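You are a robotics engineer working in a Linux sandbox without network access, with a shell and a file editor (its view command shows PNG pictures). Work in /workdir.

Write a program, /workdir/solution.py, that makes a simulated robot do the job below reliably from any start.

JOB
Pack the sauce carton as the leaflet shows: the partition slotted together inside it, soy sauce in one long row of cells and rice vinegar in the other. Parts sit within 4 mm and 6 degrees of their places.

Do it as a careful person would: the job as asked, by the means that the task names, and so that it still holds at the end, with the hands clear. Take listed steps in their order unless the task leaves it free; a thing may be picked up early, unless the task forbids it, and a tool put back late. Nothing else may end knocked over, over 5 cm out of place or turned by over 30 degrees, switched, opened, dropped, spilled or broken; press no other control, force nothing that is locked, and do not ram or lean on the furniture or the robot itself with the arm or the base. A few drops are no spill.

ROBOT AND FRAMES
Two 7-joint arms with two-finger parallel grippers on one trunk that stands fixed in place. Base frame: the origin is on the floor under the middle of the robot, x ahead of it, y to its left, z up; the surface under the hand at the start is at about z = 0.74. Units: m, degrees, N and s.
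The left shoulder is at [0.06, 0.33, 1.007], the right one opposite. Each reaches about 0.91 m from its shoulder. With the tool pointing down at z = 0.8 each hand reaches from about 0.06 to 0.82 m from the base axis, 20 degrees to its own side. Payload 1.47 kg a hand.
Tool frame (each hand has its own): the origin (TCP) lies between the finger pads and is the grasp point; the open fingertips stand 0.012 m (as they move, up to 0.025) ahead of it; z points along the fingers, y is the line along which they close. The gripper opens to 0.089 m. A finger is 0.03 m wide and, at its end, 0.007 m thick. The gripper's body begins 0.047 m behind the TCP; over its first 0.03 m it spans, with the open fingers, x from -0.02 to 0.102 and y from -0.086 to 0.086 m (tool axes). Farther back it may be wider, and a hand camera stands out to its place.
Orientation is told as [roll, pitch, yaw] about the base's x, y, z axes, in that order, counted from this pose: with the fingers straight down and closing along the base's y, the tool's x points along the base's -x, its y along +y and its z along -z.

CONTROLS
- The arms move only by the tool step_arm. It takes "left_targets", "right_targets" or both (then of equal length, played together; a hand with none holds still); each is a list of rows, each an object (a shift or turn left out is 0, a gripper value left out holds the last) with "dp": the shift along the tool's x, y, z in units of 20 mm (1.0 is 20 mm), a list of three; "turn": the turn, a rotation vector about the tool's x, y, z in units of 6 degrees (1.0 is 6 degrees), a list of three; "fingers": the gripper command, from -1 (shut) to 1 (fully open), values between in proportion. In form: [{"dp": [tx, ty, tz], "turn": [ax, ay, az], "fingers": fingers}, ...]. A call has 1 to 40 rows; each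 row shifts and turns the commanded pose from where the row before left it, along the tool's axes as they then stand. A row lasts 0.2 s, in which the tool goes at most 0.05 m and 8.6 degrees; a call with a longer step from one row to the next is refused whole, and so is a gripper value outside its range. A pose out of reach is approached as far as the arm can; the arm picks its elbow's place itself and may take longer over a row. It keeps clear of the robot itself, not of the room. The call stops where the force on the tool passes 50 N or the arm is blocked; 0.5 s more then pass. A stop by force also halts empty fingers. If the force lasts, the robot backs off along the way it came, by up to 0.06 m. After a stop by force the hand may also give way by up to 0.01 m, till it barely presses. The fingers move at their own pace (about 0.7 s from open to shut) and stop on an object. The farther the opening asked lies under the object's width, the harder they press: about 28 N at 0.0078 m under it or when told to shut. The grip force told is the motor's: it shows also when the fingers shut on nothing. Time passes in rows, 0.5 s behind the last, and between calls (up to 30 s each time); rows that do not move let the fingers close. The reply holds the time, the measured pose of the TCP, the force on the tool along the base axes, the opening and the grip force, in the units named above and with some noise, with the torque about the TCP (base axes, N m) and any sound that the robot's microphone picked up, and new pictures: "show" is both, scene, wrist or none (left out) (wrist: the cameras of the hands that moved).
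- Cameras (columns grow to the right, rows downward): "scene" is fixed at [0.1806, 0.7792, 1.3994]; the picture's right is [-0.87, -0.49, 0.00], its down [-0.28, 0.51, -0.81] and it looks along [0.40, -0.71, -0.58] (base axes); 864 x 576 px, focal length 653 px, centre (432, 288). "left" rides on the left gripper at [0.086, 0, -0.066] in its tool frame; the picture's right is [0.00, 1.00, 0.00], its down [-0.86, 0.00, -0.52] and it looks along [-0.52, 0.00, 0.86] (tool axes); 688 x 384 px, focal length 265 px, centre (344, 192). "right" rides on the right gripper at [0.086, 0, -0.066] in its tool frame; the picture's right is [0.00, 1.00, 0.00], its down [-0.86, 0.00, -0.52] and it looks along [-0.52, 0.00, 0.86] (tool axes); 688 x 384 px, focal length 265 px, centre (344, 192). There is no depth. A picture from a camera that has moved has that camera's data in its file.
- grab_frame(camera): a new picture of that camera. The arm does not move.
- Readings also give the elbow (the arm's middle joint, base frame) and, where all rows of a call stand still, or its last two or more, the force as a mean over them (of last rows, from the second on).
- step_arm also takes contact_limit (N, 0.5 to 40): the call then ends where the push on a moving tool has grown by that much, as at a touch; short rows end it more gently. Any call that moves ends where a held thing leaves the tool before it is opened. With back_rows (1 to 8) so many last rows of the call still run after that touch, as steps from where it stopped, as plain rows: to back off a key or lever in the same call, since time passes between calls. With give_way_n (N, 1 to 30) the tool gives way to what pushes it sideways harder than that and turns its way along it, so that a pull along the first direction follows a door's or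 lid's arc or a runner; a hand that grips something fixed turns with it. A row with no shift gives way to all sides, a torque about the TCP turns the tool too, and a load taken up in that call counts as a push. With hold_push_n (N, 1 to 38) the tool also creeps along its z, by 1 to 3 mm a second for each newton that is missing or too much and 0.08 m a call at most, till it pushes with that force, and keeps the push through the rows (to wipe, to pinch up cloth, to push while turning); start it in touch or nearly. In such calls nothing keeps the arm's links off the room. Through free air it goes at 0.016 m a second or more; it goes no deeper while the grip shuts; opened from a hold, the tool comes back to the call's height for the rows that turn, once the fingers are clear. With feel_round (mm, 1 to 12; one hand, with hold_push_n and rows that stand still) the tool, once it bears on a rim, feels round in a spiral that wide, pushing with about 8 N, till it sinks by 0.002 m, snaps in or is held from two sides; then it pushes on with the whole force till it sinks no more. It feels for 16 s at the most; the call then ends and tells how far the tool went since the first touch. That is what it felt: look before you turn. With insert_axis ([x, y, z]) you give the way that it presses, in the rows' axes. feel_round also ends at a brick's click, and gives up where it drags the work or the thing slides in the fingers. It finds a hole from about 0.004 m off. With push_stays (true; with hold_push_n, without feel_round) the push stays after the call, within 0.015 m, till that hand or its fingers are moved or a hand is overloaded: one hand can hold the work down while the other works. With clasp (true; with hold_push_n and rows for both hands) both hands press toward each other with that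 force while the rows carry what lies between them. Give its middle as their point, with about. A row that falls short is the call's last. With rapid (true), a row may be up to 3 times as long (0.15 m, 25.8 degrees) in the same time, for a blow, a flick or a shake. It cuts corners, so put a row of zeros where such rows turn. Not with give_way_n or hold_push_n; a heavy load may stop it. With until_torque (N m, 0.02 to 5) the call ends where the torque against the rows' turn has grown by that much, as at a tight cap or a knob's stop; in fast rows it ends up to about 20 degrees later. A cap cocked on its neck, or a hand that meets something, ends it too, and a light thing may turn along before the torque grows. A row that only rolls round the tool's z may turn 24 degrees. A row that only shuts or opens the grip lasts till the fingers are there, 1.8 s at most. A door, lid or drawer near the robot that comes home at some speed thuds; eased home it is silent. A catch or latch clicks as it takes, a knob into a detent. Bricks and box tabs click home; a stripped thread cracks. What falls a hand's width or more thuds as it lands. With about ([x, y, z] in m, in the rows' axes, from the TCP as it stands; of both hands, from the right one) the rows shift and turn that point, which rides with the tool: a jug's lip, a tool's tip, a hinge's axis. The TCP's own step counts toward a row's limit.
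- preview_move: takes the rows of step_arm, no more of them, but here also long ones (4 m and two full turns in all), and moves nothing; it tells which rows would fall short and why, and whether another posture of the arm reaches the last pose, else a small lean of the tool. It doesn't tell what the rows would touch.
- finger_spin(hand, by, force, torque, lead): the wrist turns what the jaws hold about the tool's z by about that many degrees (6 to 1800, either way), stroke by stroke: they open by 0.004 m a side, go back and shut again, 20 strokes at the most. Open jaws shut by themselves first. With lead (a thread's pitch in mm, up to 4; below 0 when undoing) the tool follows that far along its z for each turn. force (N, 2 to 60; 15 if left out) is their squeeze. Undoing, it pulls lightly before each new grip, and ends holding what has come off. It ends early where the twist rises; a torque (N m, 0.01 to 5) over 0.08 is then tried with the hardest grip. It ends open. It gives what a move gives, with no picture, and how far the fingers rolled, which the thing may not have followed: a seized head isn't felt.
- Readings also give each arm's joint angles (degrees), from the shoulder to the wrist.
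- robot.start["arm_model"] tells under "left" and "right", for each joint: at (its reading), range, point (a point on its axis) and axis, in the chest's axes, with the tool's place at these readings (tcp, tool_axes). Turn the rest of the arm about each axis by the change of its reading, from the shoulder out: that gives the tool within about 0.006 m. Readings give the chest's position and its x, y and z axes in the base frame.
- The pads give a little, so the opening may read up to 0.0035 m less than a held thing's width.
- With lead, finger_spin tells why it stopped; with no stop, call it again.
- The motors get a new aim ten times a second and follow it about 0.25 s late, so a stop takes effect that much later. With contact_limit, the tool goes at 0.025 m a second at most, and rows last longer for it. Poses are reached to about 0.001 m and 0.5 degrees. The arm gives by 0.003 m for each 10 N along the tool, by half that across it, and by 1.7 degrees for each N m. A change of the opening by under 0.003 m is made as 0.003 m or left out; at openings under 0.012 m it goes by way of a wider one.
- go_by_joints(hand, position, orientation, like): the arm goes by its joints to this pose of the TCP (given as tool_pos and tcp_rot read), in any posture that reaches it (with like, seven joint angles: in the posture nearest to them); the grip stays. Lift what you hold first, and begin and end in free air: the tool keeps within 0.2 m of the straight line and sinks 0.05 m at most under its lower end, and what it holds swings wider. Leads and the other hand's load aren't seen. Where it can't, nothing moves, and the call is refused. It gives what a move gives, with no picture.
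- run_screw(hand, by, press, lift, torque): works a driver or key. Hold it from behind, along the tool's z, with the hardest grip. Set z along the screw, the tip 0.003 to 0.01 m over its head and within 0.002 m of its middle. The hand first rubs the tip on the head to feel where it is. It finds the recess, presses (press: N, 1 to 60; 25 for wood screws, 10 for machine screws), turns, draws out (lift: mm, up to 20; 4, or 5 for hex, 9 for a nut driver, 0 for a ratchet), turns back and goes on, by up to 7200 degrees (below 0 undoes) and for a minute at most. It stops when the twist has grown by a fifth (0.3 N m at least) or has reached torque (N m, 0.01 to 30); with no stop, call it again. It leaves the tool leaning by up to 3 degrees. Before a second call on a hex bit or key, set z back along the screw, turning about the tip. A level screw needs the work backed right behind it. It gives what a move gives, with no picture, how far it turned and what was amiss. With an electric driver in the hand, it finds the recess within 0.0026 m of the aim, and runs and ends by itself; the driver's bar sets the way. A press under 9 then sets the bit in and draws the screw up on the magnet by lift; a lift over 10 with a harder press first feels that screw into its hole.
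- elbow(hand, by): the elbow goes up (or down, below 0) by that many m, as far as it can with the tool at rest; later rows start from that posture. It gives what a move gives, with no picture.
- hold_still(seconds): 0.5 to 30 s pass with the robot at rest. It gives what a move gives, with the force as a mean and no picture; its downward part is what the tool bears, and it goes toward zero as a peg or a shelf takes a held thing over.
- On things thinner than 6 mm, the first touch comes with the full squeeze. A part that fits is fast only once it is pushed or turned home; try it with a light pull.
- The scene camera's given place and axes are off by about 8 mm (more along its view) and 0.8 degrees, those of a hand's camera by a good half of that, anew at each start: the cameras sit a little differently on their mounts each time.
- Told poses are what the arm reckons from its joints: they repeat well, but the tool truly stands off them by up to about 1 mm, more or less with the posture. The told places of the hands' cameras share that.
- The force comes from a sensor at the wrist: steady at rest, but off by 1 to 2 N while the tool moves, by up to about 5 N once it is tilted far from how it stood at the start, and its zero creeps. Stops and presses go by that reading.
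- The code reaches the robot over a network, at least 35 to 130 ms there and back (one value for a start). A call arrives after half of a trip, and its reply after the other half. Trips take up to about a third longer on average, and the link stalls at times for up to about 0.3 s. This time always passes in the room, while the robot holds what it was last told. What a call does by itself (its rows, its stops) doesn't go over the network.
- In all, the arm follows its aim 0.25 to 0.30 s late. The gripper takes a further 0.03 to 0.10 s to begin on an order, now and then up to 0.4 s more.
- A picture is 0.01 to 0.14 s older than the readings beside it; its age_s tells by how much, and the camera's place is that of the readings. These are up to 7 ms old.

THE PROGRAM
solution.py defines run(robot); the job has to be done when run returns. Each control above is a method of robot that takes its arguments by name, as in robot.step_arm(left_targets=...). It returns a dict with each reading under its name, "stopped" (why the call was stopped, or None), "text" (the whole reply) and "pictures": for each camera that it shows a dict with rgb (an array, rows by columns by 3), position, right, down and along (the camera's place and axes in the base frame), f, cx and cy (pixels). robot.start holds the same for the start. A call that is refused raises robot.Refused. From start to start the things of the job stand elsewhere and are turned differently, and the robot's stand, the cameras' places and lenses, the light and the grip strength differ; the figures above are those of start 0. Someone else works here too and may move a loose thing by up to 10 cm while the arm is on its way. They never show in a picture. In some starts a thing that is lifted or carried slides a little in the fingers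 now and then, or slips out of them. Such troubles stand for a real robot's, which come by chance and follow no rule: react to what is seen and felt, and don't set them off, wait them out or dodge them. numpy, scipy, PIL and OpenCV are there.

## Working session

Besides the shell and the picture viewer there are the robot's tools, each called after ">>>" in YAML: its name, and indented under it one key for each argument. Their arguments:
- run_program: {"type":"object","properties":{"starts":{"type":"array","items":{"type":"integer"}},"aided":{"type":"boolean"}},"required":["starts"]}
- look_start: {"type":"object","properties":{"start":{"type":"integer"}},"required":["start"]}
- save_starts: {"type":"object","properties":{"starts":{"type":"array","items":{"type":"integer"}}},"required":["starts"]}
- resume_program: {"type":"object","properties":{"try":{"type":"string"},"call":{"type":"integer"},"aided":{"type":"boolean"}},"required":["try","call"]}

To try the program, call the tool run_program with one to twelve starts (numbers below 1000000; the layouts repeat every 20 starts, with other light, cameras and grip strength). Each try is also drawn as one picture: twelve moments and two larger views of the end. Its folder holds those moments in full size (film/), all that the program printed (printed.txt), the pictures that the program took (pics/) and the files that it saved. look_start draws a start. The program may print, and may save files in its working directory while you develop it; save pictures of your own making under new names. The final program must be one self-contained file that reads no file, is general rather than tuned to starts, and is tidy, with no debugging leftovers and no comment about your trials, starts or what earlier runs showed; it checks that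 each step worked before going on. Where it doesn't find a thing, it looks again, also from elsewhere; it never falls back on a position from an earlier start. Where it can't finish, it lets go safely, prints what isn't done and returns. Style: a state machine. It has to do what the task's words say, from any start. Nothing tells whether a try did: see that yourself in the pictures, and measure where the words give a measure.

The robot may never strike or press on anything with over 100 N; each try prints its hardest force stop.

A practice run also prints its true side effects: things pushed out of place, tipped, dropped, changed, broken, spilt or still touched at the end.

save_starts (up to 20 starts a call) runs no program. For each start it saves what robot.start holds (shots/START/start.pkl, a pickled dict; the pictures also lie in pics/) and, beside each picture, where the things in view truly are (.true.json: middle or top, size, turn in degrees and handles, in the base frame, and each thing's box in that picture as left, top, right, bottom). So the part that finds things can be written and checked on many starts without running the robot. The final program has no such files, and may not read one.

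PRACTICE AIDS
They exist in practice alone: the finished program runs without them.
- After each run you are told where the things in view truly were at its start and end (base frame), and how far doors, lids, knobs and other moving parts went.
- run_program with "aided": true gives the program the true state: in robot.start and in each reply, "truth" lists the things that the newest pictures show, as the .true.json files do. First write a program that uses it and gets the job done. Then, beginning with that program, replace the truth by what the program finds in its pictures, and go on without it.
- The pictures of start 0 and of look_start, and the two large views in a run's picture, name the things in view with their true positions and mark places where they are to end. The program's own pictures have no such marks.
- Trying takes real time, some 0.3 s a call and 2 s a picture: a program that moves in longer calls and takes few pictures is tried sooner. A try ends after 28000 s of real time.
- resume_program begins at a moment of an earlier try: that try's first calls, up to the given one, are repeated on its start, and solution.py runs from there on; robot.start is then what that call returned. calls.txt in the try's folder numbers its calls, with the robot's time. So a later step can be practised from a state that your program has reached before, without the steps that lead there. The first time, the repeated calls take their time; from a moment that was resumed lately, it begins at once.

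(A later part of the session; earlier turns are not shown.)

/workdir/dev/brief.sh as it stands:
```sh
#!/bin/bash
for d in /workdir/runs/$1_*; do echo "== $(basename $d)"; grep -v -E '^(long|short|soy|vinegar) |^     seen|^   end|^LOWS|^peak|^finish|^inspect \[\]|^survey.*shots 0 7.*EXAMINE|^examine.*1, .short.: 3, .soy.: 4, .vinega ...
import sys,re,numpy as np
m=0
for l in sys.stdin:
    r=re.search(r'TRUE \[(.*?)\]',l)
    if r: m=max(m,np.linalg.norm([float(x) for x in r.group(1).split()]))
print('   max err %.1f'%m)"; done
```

```bash
cd /workdir && dev/brief.sh 038 200 | cut -c1-200 | head -150
```

```text
== 038_start219
   MOVED carton [ 0.039 -0.079] packed 0 call 45
  !! carry t=125.3 call 60 shot 19: Moved('the carton has moved') [0.31  0.112 0.925]
recover -> SURVEY t 129.5 []
survey t 149.2 cpu 1.0 shots 20 23 carton (array([0.311, 0.111]), -59) {'long': 0, 'short': 3, 'soy': 4, 'vinegar': 4} packed 0 lying 0 twist []  -> SURVEY
survey t 161.3 cpu 1.1 shots 24 26 carton (array([0.311, 0.111]), -59) {'long': 0, 'short': 3, 'soy': 4, 'vinegar': 4} packed 0 lying 0 twist []  -> SURVEY
survey t 176.5 cpu 1.3 shots 27 29 carton (array([0.311, 0.111]), -59) {'long': 0, 'short': 3, 'soy': 4, 'vinegar': 4} packed 0 lying 0 twist []  -> FINISH
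   max err 0.0
== 038_start220
   MOVED holder [ 0.04  -0.019] packed 1 call 70
  !! pick t=147.4 call 72 shot 24: Moved('the strip holder has moved') [0.457 0.33  0.902]
recover -> SURVEY t 151.5 []
survey t 185.8 cpu 4.0 shots 25 32 carton (array([0.552, 0.094]), -92) {'long': 0, 'short': 3, 'soy': 4, 'vinegar': 4} packed 1 lying 0 twist []  -> EXAMINE
examine t 218.1 cpu 4.6 shots 33 37 carton (array([0.552, 0.094]), -92) {'long': 0, 'short': 3, 'soy': 4, 'vinegar': 4} packed 1 lying 0 twist []  -> CHOOSE
   MOVED holder [-0.044 -0.08 ] packed 2 call 132
  !! pick t=262.3 call 135 shot 43: Moved('the strip holder has moved') [0.477 0.484 0.903]
recover -> SURVEY t 266.3 []
survey t 302.4 cpu 4.3 shots 44 51 carton (array([0.551, 0.093]), -92) {'long': 0, 'short': 2, 'soy': 4, 'vinegar': 4} packed 2 lying 0 twist [0]  -> EXAMINE
examine t 337.0 cpu 5.0 shots 52 56 carton (array([0.551, 0.094]), -92) {'long': 0, 'short': 2, 'soy': 4, 'vinegar': 4} packed 2 lying 0 twist [0]  -> CHOOSE
    carry slide 3.2 tilt 0.0 score 0.97 INSERT shot 60
    blocked 1 shot 65 call 214
    carry slide 2.6 tilt 0.0 score 0.66 INSERT shot 72
   MOVED carton [0.015 0.027] packed 5 call 251
  !! carry t=479.9 call 263 shot 77: Moved('the carton has moved') [0.56  0.098 1.01 ]
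recover -> SURVEY t 482.9 []
survey t 505.3 cpu 3.8 shots 78 81 carton (array([0.548, 0.094]), -90) {'long': 0, 'short': 0, 'soy': 2, 'vinegar': 4} packed 5 lying 0 twist [0, -1, 0]  -> EXAMINE
examine t 522.2 cpu 0.2 shots 82 84 carton (array([0.548, 0.094]), -90) {'long': 0, 'short': 0, 'soy': 2, 'vinegar': 4} packed 5 lying 0 twist [0, -1, 0]  -> CARRY
    carry slide 1.8 tilt 0.0 score 0.58 INSERT shot 86
   MOVED target [-0.042  0.038] packed 6 call 298
  !! pick t=554.6 call 300 shot 88: Moved('the soy sauce bottle is not where it was') [ 0.428 -0.137  0.949]
recover -> SURVEY t 558.0 []
survey t 591.9 cpu 4.1 shots 89 96 carton (array([0.548, 0.094]), -90) {'long': 0, 'short': 0, 'soy': 2, 'vinegar': 4} packed 6 lying 0 twist [0, -1, 0]  -> EXAMINE
examine t 609.0 cpu 4.1 shots 97 99 carton (array([0.548, 0.094]), -90) {'long': 0, 'short': 0, 'soy': 2, 'vinegar': 4} packed 6 lying 0 twist [0, 0, 1]  -> CHOOSE
   MOVED target [0.085 0.013] packed 9 call 387
  !! pick t=710.6 call 389 shot 115: Moved('the rice vinegar bottle is not where it was') [ 0.423 -0.108  0.949]
recover -> SURVEY t 714.0 []
survey t 748.1 cpu 4.5 shots 116 123 carton (array([0.549, 0.095]), -90) {'long': 0, 'short': 0, 'soy': 0, 'vinegar': 3} packed 9 lying 0 twist [0, 0, 1]  -> EXAMINE
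examine t 765.6 cpu 4.3 shots 124 126 carton (array([0.548, 0.094]), -90) {'long': 0, 'short': 0, 'soy': 0, 'vinegar': 3} packed 9 lying 0 twist [1, 0, 1]  -> CHOOSE
   MOVED target [ 0.068 -0.06 ] packed 11 call 455
  !! pick t=837.6 call 457 shot 137: Moved('the rice vinegar bottle is not where it was') [ 0.64  -0.229  0.949]
recover -> SURVEY t 841.0 []
survey t 872.7 cpu 4.3 shots 138 145 carton (array([0.549, 0.096]), -90) {'long': 0, 'short': 0, 'soy': 0, 'vinegar': 1} packed 11 lying 0 twist [1, 0, 1]  -> EXAMINE
examine t 890.1 cpu 4.5 shots 146 148 carton (array([0.548, 0.094]), -90) {'long': 0, 'short': 0, 'soy': 0, 'vinegar': 1} packed 11 lying 0 twist [0, 0, 0]  -> CHOOSE
   max err 0.0
== 038_start221
   MOVED holder [ 0.022 -0.082] packed 0 call 43
  !! pick t=108.3 call 46 shot 16: Moved('the strip holder has moved') [0.539 0.446 0.902]
recover -> SURVEY t 112.5 []
survey t 148.1 cpu 3.8 shots 17 24 carton (array([0.627, 0.09 ]), -103) {'long': 1, 'short': 3, 'soy': 4, 'vinegar': 4} packed 0 lying 0 twist []  -> EXAMINE
   MOVED holder [-0.001 -0.034] packed 3 call 157
  !! pick t=316.3 call 159 shot 48: Moved('the strip holder has moved') [0.441 0.447 0.903]
recover -> SURVEY t 320.5 []
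survey t 356.8 cpu 4.4 shots 49 56 carton (array([0.628, 0.09 ]), -102) {'long': 0, 'short': 1, 'soy': 4, 'vinegar': 4} packed 3 lying 0 twist [0, 0]  -> EXAMINE
examine t 390.9 cpu 4.8 shots 57 61 carton (array([0.628, 0.089]), -102) {'long': 0, 'short': 1, 'soy': 4, 'vinegar': 4} packed 3 lying 0 twist [0, 0]  -> CHOOSE
   MOVED bystander [-0.076 -0.021] packed 5 call 240
  !! pick t=481.3 call 242 shot 72: Moved('a rice vinegar bottle has moved') [ 0.593 -0.192  0.95 ]
recover -> SURVEY t 485.8 []
survey t 524.4 cpu 4.3 shots 73 80 carton (array([0.628, 0.09 ]), -103) {'long': 0, 'short': 0, 'soy': 3, 'vinegar': 4} packed 5 lying 0 twist [0, 0, 0]  -> EXAMINE
examine t 542.9 cpu 4.1 shots 81 83 carton (array([0.628, 0.09 ]), -103) {'long': 0, 'short': 0, 'soy': 3, 'vinegar': 4} packed 5 lying 0 twist [0, 0, 0]  -> CHOOSE
   MOVED bystander [-0.036 -0.014] packed 6 call 293
  !! pick t=648.3 call 330 shot 99: Moved('the rice vinegar bottle is not where it was') [ 0.599 -0.094  0.949]
recover -> SURVEY t 651.9 []
survey t 686.6 cpu 4.3 shots 100 107 carton (array([0.627, 0.088]), -103) {'long': 0, 'short': 0, 'soy': 0, 'vinegar': 4} packed 8 lying 0 twist [0, 0, 0]  -> EXAMINE
examine t 705.4 cpu 4.1 shots 108 110 carton (array([0.628, 0.09 ]), -102) {'long': 0, 'short': 0, 'soy': 0, 'vinegar': 4} packed 8 lying 0 twist [0, 0, 1]  -> CHOOSE
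   MOVED bystander [ 0.004 -0.081] packed 9 call 378
  !! pick t=752.0 call 380 shot 116: Moved('a rice vinegar bottle has moved') [ 0.709 -0.144  0.949]
recover -> SURVEY t 755.7 []
survey t 791.0 cpu 4.5 shots 117 124 carton (array([0.627, 0.088]), -103) {'long': 0, 'short': 0, 'soy': 0, 'vinegar': 3} packed 9 lying 0 twist [0, 0, 1]  -> EXAMINE
examine t 811.4 cpu 4.5 shots 125 127 carton (array([0.628, 0.09 ]), -103) {'long': 0, 'short': 0, 'soy': 0, 'vinegar': 3} packed 9 lying 0 twist [0, 0, 0]  -> CHOOSE
   MOVED carton [0.015 0.078] packed 10 call 429
  !! carry t=874.8 call 441 shot 136: Moved('the carton has moved') [ 0.579 -0.009  1.009]
recover -> SURVEY t 878.0 []
survey t 898.8 cpu 3.6 shots 137 140 carton (array([0.628, 0.09 ]), -102) {'long': 0, 'short': 0, 'soy': 0, 'vinegar': 1} packed 10 lying 0 twist [0, 0, 0]  -> EXAMINE
examine t 917.8 cpu 0.2 shots 141 143 carton (array([0.628, 0.09 ]), -103) {'long': 0, 'short': 0, 'soy': 0, 'vinegar': 1} packed 10 lying 0 twist [0, 0, 0]  -> CARRY
   max err 0.0
== 038_start222
   MOVED holder [-0.079 -0.049] packed 0 call 43
  !! pick t=102.6 call 47 shot 16: Moved('the strip holder has moved') [0.599 0.278 0.902]
recover -> SURVEY t 106.7 []
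survey t 139.2 cpu 3.8 shots 17 24 carton (array([ 0.39 , -0.095]), -143) {'long': 1, 'short': 3, 'soy': 4, 'vinegar': 4} packed 0 lying 0 twist []  -> EXAMINE
   MOVED carton [ 0.    -0.046] packed 2 call 133
    carry slide 14.6 tilt 0.8 score 0.91 INSERT shot 46
    blocked 1 shot 46 call 149
    carry slide 14.6 tilt 0.8 score 0.91 INSERT shot 48
    blocked 2 shot 48 call 157
    carry slide 14.6 tilt 0.7 score 0.90 INSERT shot 50
survey t 328.2 cpu 4.6 shots 51 58 carton (array([ 0.387, -0.097]), -143) {'long': 0, 'short': 2, 'soy': 4, 'vinegar': 4} packed 2 lying 0 twist [0]  -> EXAMINE
examine t 360.1 cpu 5.0 shots 59 63 carton (array([ 0.387, -0.097]), -143) {'long': 0, 'short': 1, 'soy': 4, 'vinegar': 4} packed 2 lying 0 twist [0]  -> SEEK
  seek -> CHOOSE cpu 6.6 shots 64 68 call 210 [0.0888, 0.0888]
choose -> SURVEY t 381.1 []
survey t 419.5 cpu 4.9 shots 69 74 carton (array([ 0.387, -0.097]), -143) {'long': 0, 'short': 1, 'soy': 4, 'vinegar': 4} packed 2 lying 0 twist [0]  -> EXAMINE
examine t 454.5 cpu 6.0 shots 75 79 carton (array([ 0.387, -0.097]), -143) {'long': 0, 'short': 2, 'soy': 4, 'vinegar': 4} packed 2 lying 0 twist [0]  -> CHOOSE
   MOVED target [0.021 0.066] packed 4 call 289
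  !! pick t=543.1 call 294 shot 90: Moved('the soy sauce bottle is not where it was') [ 0.543 -0.257  0.952]
recover -> SURVEY t 546.7 []
survey t 578.1 cpu 4.1 shots 91 98 carton (array([ 0.387, -0.097]), -143) {'long': 0, 'short': 0, 'soy': 4, 'vinegar': 4} packed 4 lying 0 twist [0, 0, 0]  -> EXAMINE
examine t 596.3 cpu 4.1 shots 99 101 carton (array([ 0.388, -0.096]), -143) {'long': 0, 'short': 0, 'soy': 4, 'vinegar': 4} packed 4 lying 0 twist [0, 0, 0]  -> CHOOSE
   MOVED target [0.006 0.088] packed 6 call 357
  !! pick t=666.5 call 359 shot 112: Moved('the soy sauce bottle is not where it was') [ 0.512 -0.431  0.95 ]
recover -> SURVEY t 670.0 []
survey t 700.4 cpu 4.6 shots 113 120 carton (array([ 0.387, -0.097]), -143) {'long': 0, 'short': 0, 'soy': 2, 'vinegar': 4} packed 6 lying 0 twist [0, 0, 0]  -> EXAMINE
examine t 719.1 cpu 4.5 shots 121 123 carton (array([ 0.388, -0.096]), -143) {'long': 0, 'short': 0, 'soy': 2, 'vinegar': 4} packed 6 lying 0 twist [0, 0, 1]  -> CHOOSE
    carry slide 18.1 tilt 0.0 score 0.60 INSERT shot 127
    carry slide 23.3 tilt 0.0 score 0.82 INSERT shot 132
survey t 813.5 cpu 4.6 shots 133 140 carton (array([ 0.388, -0.097]), -143) {'long': 0, 'short': 0, 'soy': 1, 'vinegar': 4} packed 7 lying 0 twist [0, 0, 1]  -> EXAMINE
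examine t 832.2 cpu 4.4 shots 141 143 carton (array([ 0.388, -0.096]), -143) {'long': 0, 'short': 0, 'soy': 1, 'vinegar': 4} packed 7 lying 0 twist [1, 0, 1]  -> CHOOSE
   MOVED target [-0.013 -0.044] packed 8 call 466
  !! pick t=874.1 call 468 shot 149: Moved('the rice vinegar bottle is not where it was') [ 0.31  -0.299  0.95 ]
recover -> SURVEY t 877.6 []
survey t 910.0 cpu 4.3 shots 150 157 carton (array([ 0.387, -0.097]), -143) {'long': 0, 'short': 0, 'soy': 0, 'vinegar': 4} packed 8 lying 0 twist [1, 0, 1]  -> EXAMINE
examine t 928.2 cpu 4.2 shots 158 160 carton (array([ 0.388, -0.097]), -143) {'long': 0, 'short': 0, 'soy': 0, 'vinegar': 4} packed 8 lying 0 twist [1, 0, 1]  -> CHOOSE
   MOVED carton [-0.011  0.027] packed 10 call 535
  !! carry t=1017.0 call 546 shot 173: Setback('the right hand met something on its way down') [ 0.359 -0.116  1.033]
recover -> CARRY t 1020.8 []
  !! carry t=1024.2 call 552 shot 174: Setback('the right hand met something on its way down') [ 0.359 -0.117  1.033]
recover -> CARRY t 1027.0 []
survey t 1076.5 cpu 4.2 shots 177 184 carton (array([ 0.388, -0.097]), -143) {'long': 0, 'short': 0, 'soy': 0, 'vinegar': 2} packed 10 lying 0 twist [1, 0, 1]  -> EXAMINE
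examine t 1094.7 cpu 4.0 shots 185 187 carton (array([ 0.388, -0.096]), -143) {'long': 0, 'short': 0, 'soy': 0, 'vinegar': 2} packed 10 lying 0 twist [1, 0, 1]  -> CHOOSE
    carry slide 3.7 tilt 0.0 score 0.71 INSERT shot 191
  !! check t=1135.2 call 608 shot 192: Moved('the carton has moved') [ 0.348 -0.09   0.958]
recover -> SURVEY t 1138.5 []
survey t 1173.6 cpu 4.5 shots 193 200 carton (array([ 0.388, -0.097]), -143) {'long': 0, 'short': 0, 'soy': 0, 'vinegar': 2} packed 10 lying 0 twist [1, 0, 1]  -> EXAMINE
examine t 1192.1 cpu 4.4 shots 201 203 carton (array([ 0.388, -0.096]), -143) {'long': 0, 'short': 0, 'soy': 0, 'vinegar': 1} packed 11 lying 0 twist [0, 0, 1]  -> CHOOSE
   max err 0.0
== 038_start223
   MOVED carton [0.033 0.002] packed 0 call 42
  !! carry t=116.3 call 55 shot 19: Moved('the carton has moved') [0.561 0.008 0.924]
recover -> SURVEY t 120.9 []
survey t 142.8 cpu 3.3 shots 20 23 carton (array([0.593, 0.008]), -99) {'long': 0, 'short': 3, 'soy': 4, 'vinegar': 4} packed 0 lying 0 twist []  -> EXAMINE
examine t 163.4 cpu 0.2 shots 24 26 carton (array([0.594, 0.008]), -100) {'long': 0, 'short': 3, 'soy': 4, 'vinegar': 4} packed 0 lying 0 twist []  -> CARRY
   MOVED carton [-0.036 -0.006] packed 3 call 143
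  !! carry t=298.2 call 156 shot 46: Moved('the carton has moved') [0.638 0.07  0.95 ]
recover -> SURVEY t 302.2 []
survey t 323.6 cpu 3.8 shots 47 50 carton (array([0.594, 0.01 ]), -99) {'long': 0, 'short': 0, 'soy': 4, 'vinegar': 4} packed 3 lying 0 twist [0, 1]  -> EXAMINE
examine t 341.8 cpu 0.2 shots 51 53 carton (array([0.594, 0.009]), -99) {'long': 0, 'short': 0, 'soy': 4, 'vinegar': 4} packed 3 lying 0 twist [0, 1]  -> CARRY
   MOVED carton [-0.087  0.007] packed 4 call 194
  !! carry t=399.1 call 207 shot 60: Moved('the carton has moved') [0.721 0.08  1.008]
recover -> SURVEY t 402.4 []
survey t 421.6 cpu 3.7 shots 61 64 carton (array([0.593, 0.009]), -99) {'long': 0, 'short': 0, 'soy': 3, 'vinegar': 4} packed 4 lying 0 twist [0, 1, -3]  -> EXAMINE
examine t 440.5 cpu 0.2 shots 65 67 carton (array([0.593, 0.009]), -99) {'long': 0, 'short': 0, 'soy': 3, 'vinegar': 4} packed 4 lying 0 twist [0, 1, -3]  -> CARRY
   MOVED bystander [-0.022 -0.032] packed 6 call 256
   MOVED carton [ 0.023 -0.001] packed 8 call 291
  !! carry t=577.1 call 303 shot 89: Moved('the carton has moved') [0.542 0.095 1.01 ]
recover -> SURVEY t 580.2 []
survey t 600.9 cpu 3.7 shots 90 93 carton (array([0.594, 0.009]), -100) {'long': 0, 'short': 0, 'soy': 0, 'vinegar': 3} packed 8 lying 0 twist [0, 1, -3]  -> EXAMINE
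examine t 619.8 cpu 0.2 shots 94 96 carton (array([0.593, 0.009]), -99) {'long': 0, 'short': 0, 'soy': 0, 'vinegar': 3} packed 8 lying 0 twist [0, 1, -3]  -> CARRY
  !! carry t=626.3 call 326 shot 97: Setback("the rice vinegar bottle can't be put in its place") [ 0.299 -0.499  1.099]
recover -> CARRY t 630.5 []
  !! carry t=631.4 call 330 shot 98: Setback("the rice vinegar bottle can't be put in its place") [ 0.299 -0.499  1.099]
recover -> CARRY t 635.6 []
```

```bash
cd /workdir && cat dev/wrap.py; cat runs/038_start219/log.txt | cut -c1-250
```

```text
# ---- development wrapper (not part of the solution) ----
import pickle, time, traceback, json
KIND={'long partition strip':'long','short partition strip':'short','soy sauce bottle':'soy','rice vinegar bottle':'vinegar'}
DROP=dict(which=(),end=False)
MOVE=()
def run(robot):
    log=open('log.txt','w'); shots=[]; st={'truth':robot.start.get('truth',[]),'t':0,'state':''}; seen={}
    def P(*a): print(*a,file=log,flush=True)
    class Proxy:
        start=robot.start; Refused=robot.Refused
        def __getattr__(s,n):
            def f(**k):
                r=getattr(robot,n)(**k); st['truth']=r.get('truth',[]); st['t']=r.get('t',st['t']); st['n']=st.get('n',0)+1
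                if r.get('stopped') and 'as much as was asked' not in r['stopped']: P('      stop:',r['stopped'][:150])
                if 'heard' in r['text']: P('      ',[l for l in r['text'].split('\n') if 'heard' in l])
                return r
            return f
    look0=Arm.look
    def look(a):
        v=look0(a); pic=dict(a.reading['pictures'][a.side]); pic['rgb']=cv2.imencode('.png',pic['rgb'])[1]
        shots.append(dict(cam=a.side,tag=st['state'],pic=pic,truth=st['truth'],p=a.tool.p,R=a.tool.R,w=a.opening,mount=(a.mount.p,a.mount.R),t=st['t'])); return v
    Arm.look=look
    pk=Packer(Proxy())
    rng=np.random.default_rng(int(abs(robot.start['left_tool_pos'][0])*1e4+abs(robot.start['right_tool_pos'][1])*1e8+robot.start['pictures']['left']['rgb'].sum()))
    drops=[int(rng.choice(w)) for w in DROP['which']]; send0=Arm.send
    def send(a,rows,**o):
        if st['state'].startswith('carry') and pk.grip and len(rows)>5 and not o and len(pk.world.packed()) in drops and pk.job.seat:
            drops.remove(len(pk.world.packed())); k=int(rng.integers(1,len(rows)-2)); rows=[dict(r) for r in rows[:k+3]]
            rows[k]['fingers']=2*(a.opening+0.012)/FULL_OPENING-1
            send0(a,rows); send0(a,[{'fingers':-1},{},{}]); st['dropped']=True; P('   DROP',pk.grip.part.kind,'row',k,np.round(a.tool.p,3),'call',st['n']); return 'dropped on purpose'
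        return send0(a,rows,**o)
    Arm.send=send
    lows={}
    def low(k,v):
        if v<lows.get(k,(9,))[0]: lows[k]=(round(float(v),2),len(shots)-1)
    fit0=fit_outline; follow0=Grip.follow
    def fit1(views,outline,*a,**k):
        f=fit0(views,outline,*a,**k); s=st['state'].split()[0]
        if s in('pick','carry','check','release','inspect','pull_carton','straighten') and f.seen>=(12 if outline in(RIM,HOLDER_TOP) else 0):
            n='rim' if outline is RIM else 'holder' if outline is HOLDER_TOP else 'cap' if outline is CAP_TOP else 'strip'
            if s!='inspect' or n!='strip': low(s[:4]+'.'+n,f.support)
            if n in('cap','strip') and s!='inspect': low('n.'+n,f.seen/100)
        return f
    globals()['fit_outline']=fit1
    def follow1(g,v):
        r=follow0(g,v); low('grip.'+('strip' if g.part.is_strip else g.part.kind),g.score); return r
    Grip.follow=follow1
    def tf(t): return upright(np.array(t['centre'])-t['size'][2]/2*UP,t['yaw'])
    def near(kind,p): 
        c=[t for t in st['truth'] if KIND.get(t['name'])==kind]
        return min(c,key=lambda t:np.linalg.norm(tf(t).p-p)) if c else None
    def err(part,seat):
        c=[t for t in st['truth'] if 'carton' in t['name']]; t=near(part.kind,part.frame.p)
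        est=seat.frame(pk.world.carton); s='seen %s'%np.round(est.to_local(part.frame.p)[:2]*1e3,1)+(' %.1f'%wrap(part.frame.yaw-est.yaw,180) if part.is_strip else '')
        if not c or not t: return s
        C=upright(at_height(c[0]['centre'],TABLE),pk.world.carton.yaw+wrap(c[0]['yaw']-pk.world.carton.yaw,180)); f=seat.frame(C)
        return s+' TRUE %s tilt %d'%(np.round(f.to_local(tf(t).p)*1e3,1),t['tilt'])+(' yaw %d'%wrap(t['yaw']-f.yaw,180) if part.is_strip else '')
    def note(frame,score):
        bot=not pk.strips_to_go(); c=frame.to_world((0.075 if bot else 0.045)*UP); T=[t for s_ in shots[-3:] for t in s_['truth'] if ('bottle' if bot else 'partition') in t['name']]
        t=min(T,key=lambda t:np.linalg.norm(t['centre']-c)) if T else None
        P('      fit %.2f lean %d'%(score,frame.lean),np.round(c,3),t and ('err',np.round((c-t['centre'])*1e3,1),t['tilt']),'shot',len(shots)-1)
    pk.note=note
    moves={int(rng.choice(k)):str(rng.choice(w)) for k,w in MOVE}
    def shift_belief(what):
        W=pk.world; job=plan_packing(W,pk.arms)
        if not job: return
        others=sorted([p for p in W.loose(*SAUCES) if p is not job.part],key=lambda p:gap(p.frame.p,job.part.frame.p if rng.random()<0.5 else W.carton.p))
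        if what=='target' and job.part.is_strip: what='holder'
        if what=='bystander' and not others: what='target'
        for _ in range(300):
            d=rng.uniform(0.015,0.10)*heading(rng.uniform(0,360)); turn=rng.uniform(-12,12)
            if what in('target','bystander'):
                p=job.part if what=='target' else others[0]; f=upright(p.frame.p+d)
                if W.without(p).clearance(np.array([[*at_height(f.p,TABLE+0.07),0.]]))>0.035 and f.p[0]>0.28: p.frame=f; break
            else:
                old=getattr(W,what); f=upright(old.p+d,old.yaw+turn); size=CARTON if what=='carton' else HOLDER; inside=W.packed() if what=='carton' else W.loose(*STRIP_LENGTH)
                pts=np.array([[x,y,0.022,0.] for x,y in border(*size[:2],0)])
                if replace(W.without(*inside),**{what:None}).clearance(moved_balls(f,pts))>0.006 and f.p[0]>0.3:
                    for p in inside: p.frame=f@old.inverse()@p.frame
                    setattr(W,what,f); break
        P('   MOVED',what,np.round(-d[:2],3),'packed',len(W.packed()),'call',st['n'])
    def hook(name):
        f=getattr(pk,name)
        def g():
            st['state']=name+(' '+pk.job.part.kind if pk.job and name in('pick','carry','insert','release','check') else ''); t0=time.process_time(); n0=len(shots)
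            if name=='choose' and len(pk.world.packed()) in moves and not pk.needs(*NAMES): shift_belief(moves.pop(len(pk.world.packed())))
            try: r=f()
            except Exception as e:
                'on purpose' in repr(e) or P(f'  !! {name} t={st["t"]} call {st.get("n")} shot {len(shots)-1}: {e!r}',np.round(pk.arm.tool.p,3),*([np.round(pk.arm.read('joint angles'))] if 'pose' in repr(e) and ':' not in repr(e) else [])); raise
            W=pk.world; j=pk.job
            if name in('survey','examine'): P(name,'t',st['t'],'cpu %.1f'%(time.process_time()-t0),'shots',n0,len(shots)-1,'carton',W.carton and (np.round(W.carton.p[:2],3),round(W.carton.yaw)),{k:len(W.loose(k)) for k in NAMES},'packed',len(W.packed()),'lying',sum(p.fallen for p in W.parts),'twist',[round(wrap(p.frame.yaw-p.seat.frame(W.carton).yaw,180)) for p in W.packed() if p.kind=='short'],'' if W.leaflet else 'NO LEAFLET','->',r.name)
            elif name=='choose' and r is State.GATHER:
                q=pk.rescue; p=q.way_in()[-1]; P('  rescue',q.part.kind,q.arm.side,'pinch' if q.pinch else 'corner' if q.meeting else 'top','wind %d p %d r %d'%(q.arm.wind(p),p.pitch,p.roll),'cpu %.1f'%(time.process_time()-t0),'call',st['n'])
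            elif name in('seek','gather','hand_over'): P('  '+name,'->',r.name,'cpu %.1f'%(time.process_time()-t0),'shots',n0,len(shots)-1,'call',st['n'],[a.opening for a in pk.arms])
            elif name=='choose' and r is State.PICK: P(j.part.kind,np.round(j.part.frame.p[:2],3),j.seat and (j.seat.along,),j.arm.side,'pitch %d wind %d'%(round(j.pick.pitch),j.arm.wind(j.pick)),*(() if j.seat else ('\n  TO SPOT',np.round(j.target.p,3),'lean %d fallen %d'%(j.target.lean,j.part.fallen),'hold z %.3f p %d'%(j.held.inverse().p[2],np.degrees(np.arccos(-j.held.R[2,2]))),'pick p %d r %d w %d cpu %.1f'%(j.pick.pitch,j.pick.roll,j.arm.wind(j.pick),time.process_time()-t0))),'t',st['t'],'call',st['n'],'shot',len(shots))
            elif name=='carry' and pk.grip and (abs(pk.grip.slide)>0.0015 or abs(pk.grip.tilt)>0.7 or r is not State.INSERT): P('    carry slide %.1f tilt %.1f score %.2f'%(pk.grip.slide*1e3,pk.grip.tilt,getattr(pk.grip,'score',9)),r.name,'shot',len(shots)-1)
            elif name=='insert' and r is not State.RELEASE: P('    blocked',pk.blocked,'shot',len(shots)-1,'call',st['n'])
            elif name=='release' and len(shots)-n0>3: P('    stand looks',len(shots)-n0)
            elif name=='check' and j.seat: P('    ',err(j.part,j.seat),'proud %.1f'%(pk.proud*1e3)+str(np.round(np.array(pk.heights)*1e3,1)) if j.part.kind=='short' else '','' if j.part.seat else 'NOT SEATED')
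            elif name=='inspect': P('inspect',pk.faults,'shot',len(shots)-1); [P('   end',p.kind,err(p,p.seat)) for p in W.packed()]
            elif name in('recover','pull_carton','straighten','finish') or (name=='choose' and r is not State.INSPECT): P(name,'->',r.name,'t',st['t'],pk.faults)
            if st.get('dropped') and name=='examine':
                st['dropped']=False; T={}
                for s_ in shots[-14:]:
                    for t in s_['truth']: T[(t['name'],tuple(np.round(t['centre'],2)))]=t
                for t in T.values():
                    if t['tilt']>4: P('   FALLEN',t['name'],t['centre'],'yaw',t['yaw'],'tilt',t['tilt'],'call',st['n'])
                if DROP['end'] is True or DROP['end']=='fallen' and any(t['tilt']>4 for t in T.values()): return State.DONE
            if name=='check' and DROP['end'] not in(True,False,'fallen') and not drops and len(W.packed())>=DROP['end']: return State.DONE
            return r
        setattr(pk,name,g)
    for s in State:
        if s is not State.DONE: hook(s.name.lower())
    try: pk.run()
    except Exception: P(traceback.format_exc()); print('CRASH')
    P('LOWS',json.dumps(lows))
    import resource; P('peak MB',resource.getrusage(resource.RUSAGE_SELF).ru_maxrss//1024)
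    pickle.dump(shots,open('shots.pkl','wb'))
survey t 40.7 cpu 4.5 shots 0 7 carton (array([0.349, 0.034]), -58) {'long': 0, 'short': 0, 'soy': 0, 'vinegar': 0} packed 0 lying 0 twist []  -> EXAMINE
examine t 92.2 cpu 7.3 shots 8 15 carton (array([0.35 , 0.032]), -58) {'long': 1, 'short': 3, 'soy': 4, 'vinegar': 4} packed 0 lying 0 twist []  -> CHOOSE
   MOVED carton [ 0.039 -0.079] packed 0 call 45
long [0.379 0.424] (0.0,) left pitch 0 wind 257 t 92.2 call 45 shot 16
  !! carry t=125.3 call 60 shot 19: Moved('the carton has moved') [0.31  0.112 0.925]
recover -> SURVEY t 129.5 []
survey t 149.2 cpu 1.0 shots 20 23 carton (array([0.311, 0.111]), -59) {'long': 0, 'short': 3, 'soy': 4, 'vinegar': 4} packed 0 lying 0 twist []  -> SURVEY
survey t 161.3 cpu 1.1 shots 24 26 carton (array([0.311, 0.111]), -59) {'long': 0, 'short': 3, 'soy': 4, 'vinegar': 4} packed 0 lying 0 twist []  -> SURVEY
survey t 176.5 cpu 1.3 shots 27 29 carton (array([0.311, 0.111]), -59) {'long': 0, 'short': 3, 'soy': 4, 'vinegar': 4} packed 0 lying 0 twist []  -> FINISH
finish -> DONE t 194.7 ['the strip holder was not found', '1 x long strip not packed', '3 x short strip not packed', '4 x soy sauce bottle not packed', '4 x rice vinegar bottle not packed']
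LOWS {"pick.holder": [1.0, 16], "pick.strip": [0.95, 16], "n.strip": [0.19, 16], "grip.strip": [0.95, 19], "carr.rim": [0.59, 19]}
peak MB 362
```

```bash
cd /workdir && dev/brief.sh 038 200 | sed -n '150,220p' | cut -c1-190
```

```text
recover -> CARRY t 635.6 []
survey t 692.6 cpu 4.4 shots 101 108 carton (array([0.594, 0.009]), -100) {'long': 0, 'short': 0, 'soy': 0, 'vinegar': 4} packed 8 lying 0 twist [0, 1, -3]  -> EXAMINE
examine t 713.5 cpu 4.5 shots 109 111 carton (array([0.593, 0.009]), -99) {'long': 0, 'short': 0, 'soy': 0, 'vinegar': 4} packed 8 lying 0 twist [0, 1, -1]  -> CHOOSE
   MOVED carton [0.055 0.066] packed 10 call 409
  !! carry t=808.2 call 421 shot 125: Moved('the carton has moved') [ 0.502 -0.074  1.01 ]
recover -> SURVEY t 811.5 []
survey t 832.1 cpu 3.7 shots 126 129 carton (array([0.593, 0.009]), -100) {'long': 0, 'short': 0, 'soy': 0, 'vinegar': 1} packed 10 lying 0 twist [0, 1, -1]  -> EXAMINE
examine t 849.5 cpu 0.2 shots 130 132 carton (array([0.593, 0.009]), -99) {'long': 0, 'short': 0, 'soy': 0, 'vinegar': 1} packed 10 lying 0 twist [0, 1, -1]  -> CARRY
   max err 0.0
== 038_start236
   MOVED holder [0.021 0.003] packed 0 call 43
  !! pick t=106.3 call 47 shot 16: Moved('the strip holder has moved') [0.364 0.304 0.902]
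recover -> SURVEY t 111.2 []
survey t 143.4 cpu 4.2 shots 17 24 carton (array([0.381, 0.015]), -149) {'long': 1, 'short': 3, 'soy': 4, 'vinegar': 4} packed 0 lying 0 twist []  -> EXAMINE
    stand looks 9
   MOVED holder [0.012 0.042] packed 3 call 185
    blocked 1 shot 57 call 202
    blocked 2 shot 59 call 210
    blocked 3 shot 61 call 218
    blocked 4 shot 63 call 226
  !! insert t=394.1 call 234 shot 65: Setback('the short strip does not go down into its place') [0.422 0.036 0.932]
recover -> CARRY t 397.8 []
    blocked 1 shot 67 call 244
    carry slide 3.4 tilt 0.8 score 0.71 INSERT shot 69
    blocked 2 shot 69 call 252
    carry slide 3.4 tilt 0.8 score 0.71 INSERT shot 71
    blocked 3 shot 71 call 260
    carry slide 3.1 tilt 1.1 score 0.68 INSERT shot 73
    blocked 4 shot 73 call 268
  !! carry t=440.9 call 269 shot 74: Setback("the short strip can't be put in its place") [0.419 0.04  0.934]
recover -> CARRY t 445.6 []
    carry slide 1.0 tilt 3.2 score 0.89 INSERT shot 76
survey t 503.0 cpu 4.3 shots 77 84 carton (array([0.38 , 0.013]), -149) {'long': 0, 'short': 1, 'soy': 4, 'vinegar': 4} packed 3 lying 0 twist [-1, -1]  -> EXAMINE
examine t 534.7 cpu 4.8 shots 85 89 carton (array([0.381, 0.015]), -149) {'long': 0, 'short': 1, 'soy': 4, 'vinegar': 4} packed 3 lying 0 twist [0, 0]  -> CHOOSE
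   MOVED target [-0.001  0.03 ] packed 5 call 365
  !! pick t=613.0 call 367 shot 100: Moved('the soy sauce bottle is not where it was') [ 0.322 -0.306  0.95 ]
recover -> SURVEY t 616.5 []
survey t 649.3 cpu 4.3 shots 101 108 carton (array([0.38 , 0.016]), -148) {'long': 0, 'short': 0, 'soy': 3, 'vinegar': 4} packed 5 lying 0 twist [0, 0, -1]  -> EXAMINE
examine t 667.2 cpu 4.5 shots 109 111 carton (array([0.38 , 0.015]), -148) {'long': 0, 'short': 0, 'soy': 3, 'vinegar': 4} packed 5 lying 0 twist [0, 0, -1]  -> CHOOSE
   MOVED target [0.018 0.055] packed 6 call 419
  !! pick t=740.7 call 439 shot 122: Moved('the soy sauce bottle is not where it was') [ 0.413 -0.473  0.95 ]
recover -> SURVEY t 744.2 []
survey t 773.5 cpu 4.7 shots 123 130 carton (array([0.38 , 0.015]), -148) {'long': 0, 'short': 0, 'soy': 1, 'vinegar': 4} packed 7 lying 0 twist [0, 0, -1]  -> EXAMINE
examine t 791.6 cpu 4.5 shots 131 133 carton (array([0.38 , 0.015]), -148) {'long': 0, 'short': 0, 'soy': 1, 'vinegar': 4} packed 7 lying 0 twist [0, -1, -1]  -> CHOOSE
   MOVED target [-0.068  0.064] packed 9 call 505
  !! pick t=863.3 call 507 shot 144: Moved('a rice vinegar bottle has moved') [ 0.525 -0.154  0.95 ]
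recover -> SURVEY t 866.7 []
survey t 897.5 cpu 4.3 shots 145 152 carton (array([0.38 , 0.015]), -148) {'long': 0, 'short': 0, 'soy': 0, 'vinegar': 3} packed 9 lying 0 twist [0, -1, -1]  -> EXAMINE
examine t 915.3 cpu 4.3 shots 153 155 carton (array([0.38 , 0.015]), -148) {'long': 0, 'short': 0, 'soy': 0, 'vinegar': 3} packed 9 lying 0 twist [0, -1, 0]  -> CHOOSE
   MOVED carton [-0.035  0.017] packed 10 call 555
  !! carry t=974.6 call 568 shot 164: Moved('the carton has moved') [0.377 0.012 1.01 ]
recover -> SURVEY t 977.6 []
survey t 996.6 cpu 3.7 shots 165 168 carton (array([0.38 , 0.015]), -148) {'long': 0, 'short': 0, 'soy': 0, 'vinegar': 1} packed 10 lying 0 twist [0, -1, 0]  -> EXAMINE
examine t 1014.0 cpu 0.2 shots 169 171 carton (array([0.38 , 0.015]), -148) {'long': 0, 'short': 0, 'soy': 0, 'vinegar': 1} packed 10 lying 0 twist [0, -1, 0]  -> CARRY
    carry slide 3.5 tilt 0.0 score 0.89 INSERT shot 173
   max err 0.0
```

```bash
cd /workdir && sed -n 290,405p dev/src/f_packer.py; cat dev/src/e_grip.py
```

```text
        return self.push(*plan_straightening(self.world, self.arms))

    def push(self, arm, pose, shift):
        """Come down into the carton with the fingers shut, and push along the shift."""
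        self.use(arm)
        self.rounds = 0
        self.travel(arm, pose.shifted(LOOK_RISE * UP), 0.0)
        before = self.world.carton
        self.check_carton(arm.look())
        if gap(before.p, self.world.carton.p) > 0.005:
            raise Moved("the carton has shifted")
        if arm.go(*map(arm.corrected, [pose, pose.shifted(shift)]), touch=8):
            raise Setback("the push in the carton met too much resistance")
        back = pose.shifted(shift - 0.006 * unit(shift))
        arm.go(back, back.shifted(LOOK_RISE * UP), speed=0.08)
        return State.SURVEY

    # ---- Fallen parts --------------------------------------------------------------
    def seek(self):
        """Look from all sides where a part was lost, in later rounds round the carton and the holder."""
        world = self.world
        places = [world.holder.p if self.lost_at is None else self.lost_at, world.carton.p, world.holder.p]
        views = self.views[-8:] + self.look_round(at_height(places[self.rounds - 1], TABLE + 0.05), lambda wind: (wind, -10, 0.32))
        for kind in NAMES:
            while self.needs(kind) and (part := self.find_fallen(shape_of(kind), views)):
                world.parts.append(part)
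        return State.CHOOSE

    def look_round(self, point, way):
        arm = min(self.arms, key=lambda arm: gap(arm.shoulder, point) - 0.1 * arm.sign)
        return self.look_at(arm, point, map(way, RING))

    def find_fallen(self, shape, views):
        """Look closer at whatever looks like a missing part; the first that is one, or None."""
        world = self.world
        for frame in shape.find([EdgeView(view, known_lines(world)) for view in views], world):
            close = self.look_round(frame.to_world(shape.middle), lambda wind: facing(self.arm, frame, wind))
            frame, score = shape.refine([EdgeView(view, known_lines(world)) for view in close or views], frame, [4] * 6)
            self.note(frame, score)
            part = shape.part_at(frame)
            stands = score > 0.2 and frame.lean < 30 and sight(close, part, self.hulls(), 3)
            if (score > shape.good_score or stands) and shape.is_possible(world, frame.p[None], frame.R[None])[0]:
                return part
        return None

    def gather(self):
        rescue = self.rescue
        arm, part = rescue.arm, rescue.part
        self.use(arm)
        self.rounds, self.job, self.lost_at = 0, None, part.frame.p
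        self.tries["rescue"] += 1
        self.travel(arm, rescue.way_in()[0], rescue.opening)
        if rescue.pinch:
            self.pinch()
        else:
            self.reach_in(arm, rescue.way_in()[-1])
        if not rescue.is_held():
            raise Setback(f"the fingers missed the fallen {NAMES[part.kind]}")
        self.world.parts.remove(part)
        if not rescue.meeting:
            self.take_on(rescue.carry)
        if arm.go(arm.aim.shifted(rescue.way_out()), touch=8):
            raise Setback(f"the fallen {NAMES[part.kind]} is caught")
        return State.HAND_OVER if rescue.meeting else State.CARRY

    def reach_in(self, arm, pose):
        """Go along the fingers to a grasp of a strip's faces, and shut them."""
        arm.settle(pose.shifted(-0.04 * pose.frame.R[:, 2]))
        if arm.go(arm.corrected(pose), touch=4) and arm.miss(pose) > 0.008:
            raise Setback("the hand met something on its way to the strip")
        arm.set_fingers(0.0)

    def pinch(self):
        """Come down beside the strip as far as what it lies on, slide one finger into the slot, and shut."""
        rescue, arm, part = self.rescue, self.rescue.arm, self.rescue.part
        frame, score = Face(part.kind).refine([EdgeView(arm.look())], part.frame, [1.5, 0.1, 1.5, 0.1, 1.5, 0.1])
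        self.note(frame, score)
        part.frame = frame if score > 0.3 else part.frame
        _, outside, pick = rescue.way_in()
        arm.settle(outside.shifted(0.015 * UP))
        touched = arm.go(arm.corrected(outside.shifted(-0.002 * UP)), touch=3)
        rise = (arm.tool.p[2] - pick.p[2] + 0.001 * touched) * UP
        if rise[2] > 0.006:
            raise Setback("the hand met something on its way down beside the strip")
        arm.settle(outside.shifted(rise))
        arm.go(arm.corrected(outside.toward(pick, 1.2).shifted(rise)), speed=0.02, touch=4)
        arm.set_fingers(0.0)

    def hand_over(self):
        rescue, carry = self.rescue, self.rescue.carry
        giver, taker = rescue.arm, carry.arm
        self.travel(giver, giver.unwound(pose_of(rescue.meeting @ rescue.held.inverse(), 0)))
        view, strip = giver.look(), giver.tool @ rescue.held
        if not rescue.is_held():
            raise Setback(f"the {NAMES[carry.part.kind]} has slipped out")
        if rescue.pinch:
            frame, score = Face(carry.part.kind).refine([EdgeView(view)], strip, [1.5, 1.5, 1.5, 3, 2, 1])
            self.note(frame, score)
            strip = frame if score > 0.3 else strip
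        grasp = taker.unwound(pose_of(strip @ carry.held.inverse(), 0))
        taker.go(grasp.shifted(-0.12 * grasp.frame.R[:, 2]), grasp.shifted(-0.06 * grasp.frame.R[:, 2]), opening=0.030)
        self.reach_in(taker, grasp)
        if not is_holding(taker, CARD):
            raise Setback(f"the {taker.side} hand missed the {NAMES[carry.part.kind]}")
        giver.set_fingers(giver.opening + 0.004 if rescue.pinch else FACE_OPENING)
        back = giver.aim.shifted(-0.012 * giver.tool.R[:, 2])
        giver.go(back, speed=0.03)
        giver.go(back.shifted(-0.07 * giver.tool.R[:, 2]))
        self.take_on(carry)
        self.rest(giver)
        return State.CARRY

    def take_on(self, carry):
        self.job, self.arm, self.rescue = carry, carry.arm, None
        self.grip, self.blocked = Grip(carry.part, carry.held, carry.arm.look()), 0

# ----------------------------------------------------------------------------------
# Following a part in the hand
# ----------------------------------------------------------------------------------
def surface_lines(part, toward):
    """Lines of points on a part, in its own frame, that a camera on the side `toward`
    sees: along a strip's top edge, or up a bottle and over its cap."""
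    if part.is_strip:
        half = STRIP_LENGTH[part.kind] / 2
        return np.array([[[x, y, STRIP_HEIGHT] for x in np.arange(-half, half, 0.0007)] for y in (-0.001, 0, 0.001)])
    side = [(np.interp(z, *BOTTLE_PROFILE.T), z) for z in np.arange(0.002, BOTTLE_HEIGHT, 0.001)]
    top = [(r, BOTTLE_HEIGHT) for r in np.arange(CAP_RADIUS, -CAP_RADIUS - 0.002, -0.001)]
    return np.array([[r * heading(bearing(toward) + turn * np.sign(r)) + z * UP for r, z in side + top]
                     for turn in (-30, -15, 0, 15, 30)])


class Grip:
    """A part in a hand; `held` is its frame in the tool frame. A slide in the fingers
    shows against the picture that was taken when they shut."""

    def __init__(self, part, held, view):
        self.part, self.held, self.first = part, held, held
        self.slide = self.tilt = 0.0
        self.failures = 0
        lines = surface_lines(part, held.R[0])
        self.lines = held.to_world(lines)
        pixels = view.project(view.tool.to_world(self.lines))
        inside = ((pixels > 4) & (pixels < np.array(view.rgb.shape[1::-1]) - 5)).all(axis=-1)
        way = unit(view.mount.p - self.lines)
        rays = self.lines[..., None, :] + np.arange(0.004, 0.13, 0.006)[:, None] * way[..., None, :]
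        hidden = Part(part.kind, held).distance(rays.reshape(-1, 3)).reshape(rays.shape[:-1]).min(axis=-1) < 0.0005
        self.seen = inside & ~hidden
        self.looks = self.sample(view, self.lines[None])[0]

    def sample(self, view, placed):
        """The changes of colour along the lines, as a unit vector for each placing of them."""
        pixels = view.project(view.tool.to_world(placed)).astype(np.float32)
        values = cv2.remap(view.log_colour, pixels.reshape(len(pixels), -1, 2), None, cv2.INTER_LINEAR)
        values = values.reshape(*pixels.shape[:-1], 3)
        steps = np.tanh((values[:, :, 2:] - values[:, :, :-2]) / 0.3) * (self.seen[:, 2:] & self.seen[:, :-2])[..., None]
        return unit(steps.reshape(len(steps), -1))

    def move(self, shift, drop, tilt):
        """A slide in the fingers: sideways and down in mm, and a tilt between the pads."""
        down = -self.first.R[:, 2]
        return Frame((shift * np.cross([0, 1, 0], down) + drop * down) / 1000, turned(pitch=tilt))

    def best_slide(self, view, ranges):
        """The slide within the ranges that explains the picture best, and how well."""
        tried = np.array(list(itertools.product(*ranges)))
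        scores = np.concatenate([self.sample(view, np.array([self.move(*slide).to_world(self.lines) for slide in batch]))
                                 @ self.looks for batch in np.array_split(tried, len(tried) // 100 + 1)])
        best = np.argmax(scores - np.abs(tried) @ [0.01, 0.002, 0.01])
        return tried[best], scores[best]

    def follow(self, view):
        """Update `held` from a new picture. False if the part can't be made out in it."""
        if self.part.is_strip:
            searches = [(np.arange(-3, 3.1, 0.5), np.arange(-3, 14.1, 0.5), np.arange(-3, 3.1, 0.5)),
                        (np.arange(-4, 4.1, 1.0), np.arange(-6, 30.1, 1.0), np.arange(-15, 15.1, 0.75))]
        else:
            searches = [(np.arange(-14, 14.1, 1.0), np.arange(-3, 34.1, 1.0), [0.0])]
        slide, score = None, 0.0
        for ranges in searches:
            if score < 0.85:
                rough, _ = self.best_slide(view, ranges)
                fine = [value + np.linspace(-0.5, 0.5, 7) * (len(tried) > 1) for value, tried in zip(rough, ranges)]
                slide, score = max((slide, score), self.best_slide(view, fine), key=lambda found: found[1])
        self.score = score
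        if score < (0.45 if self.part.is_strip else 0.55):
            return False
        self.held, self.slide, self.tilt = self.move(*slide) @ self.first, np.hypot(*slide[:2]) / 1000, slide[2]
        return True
```

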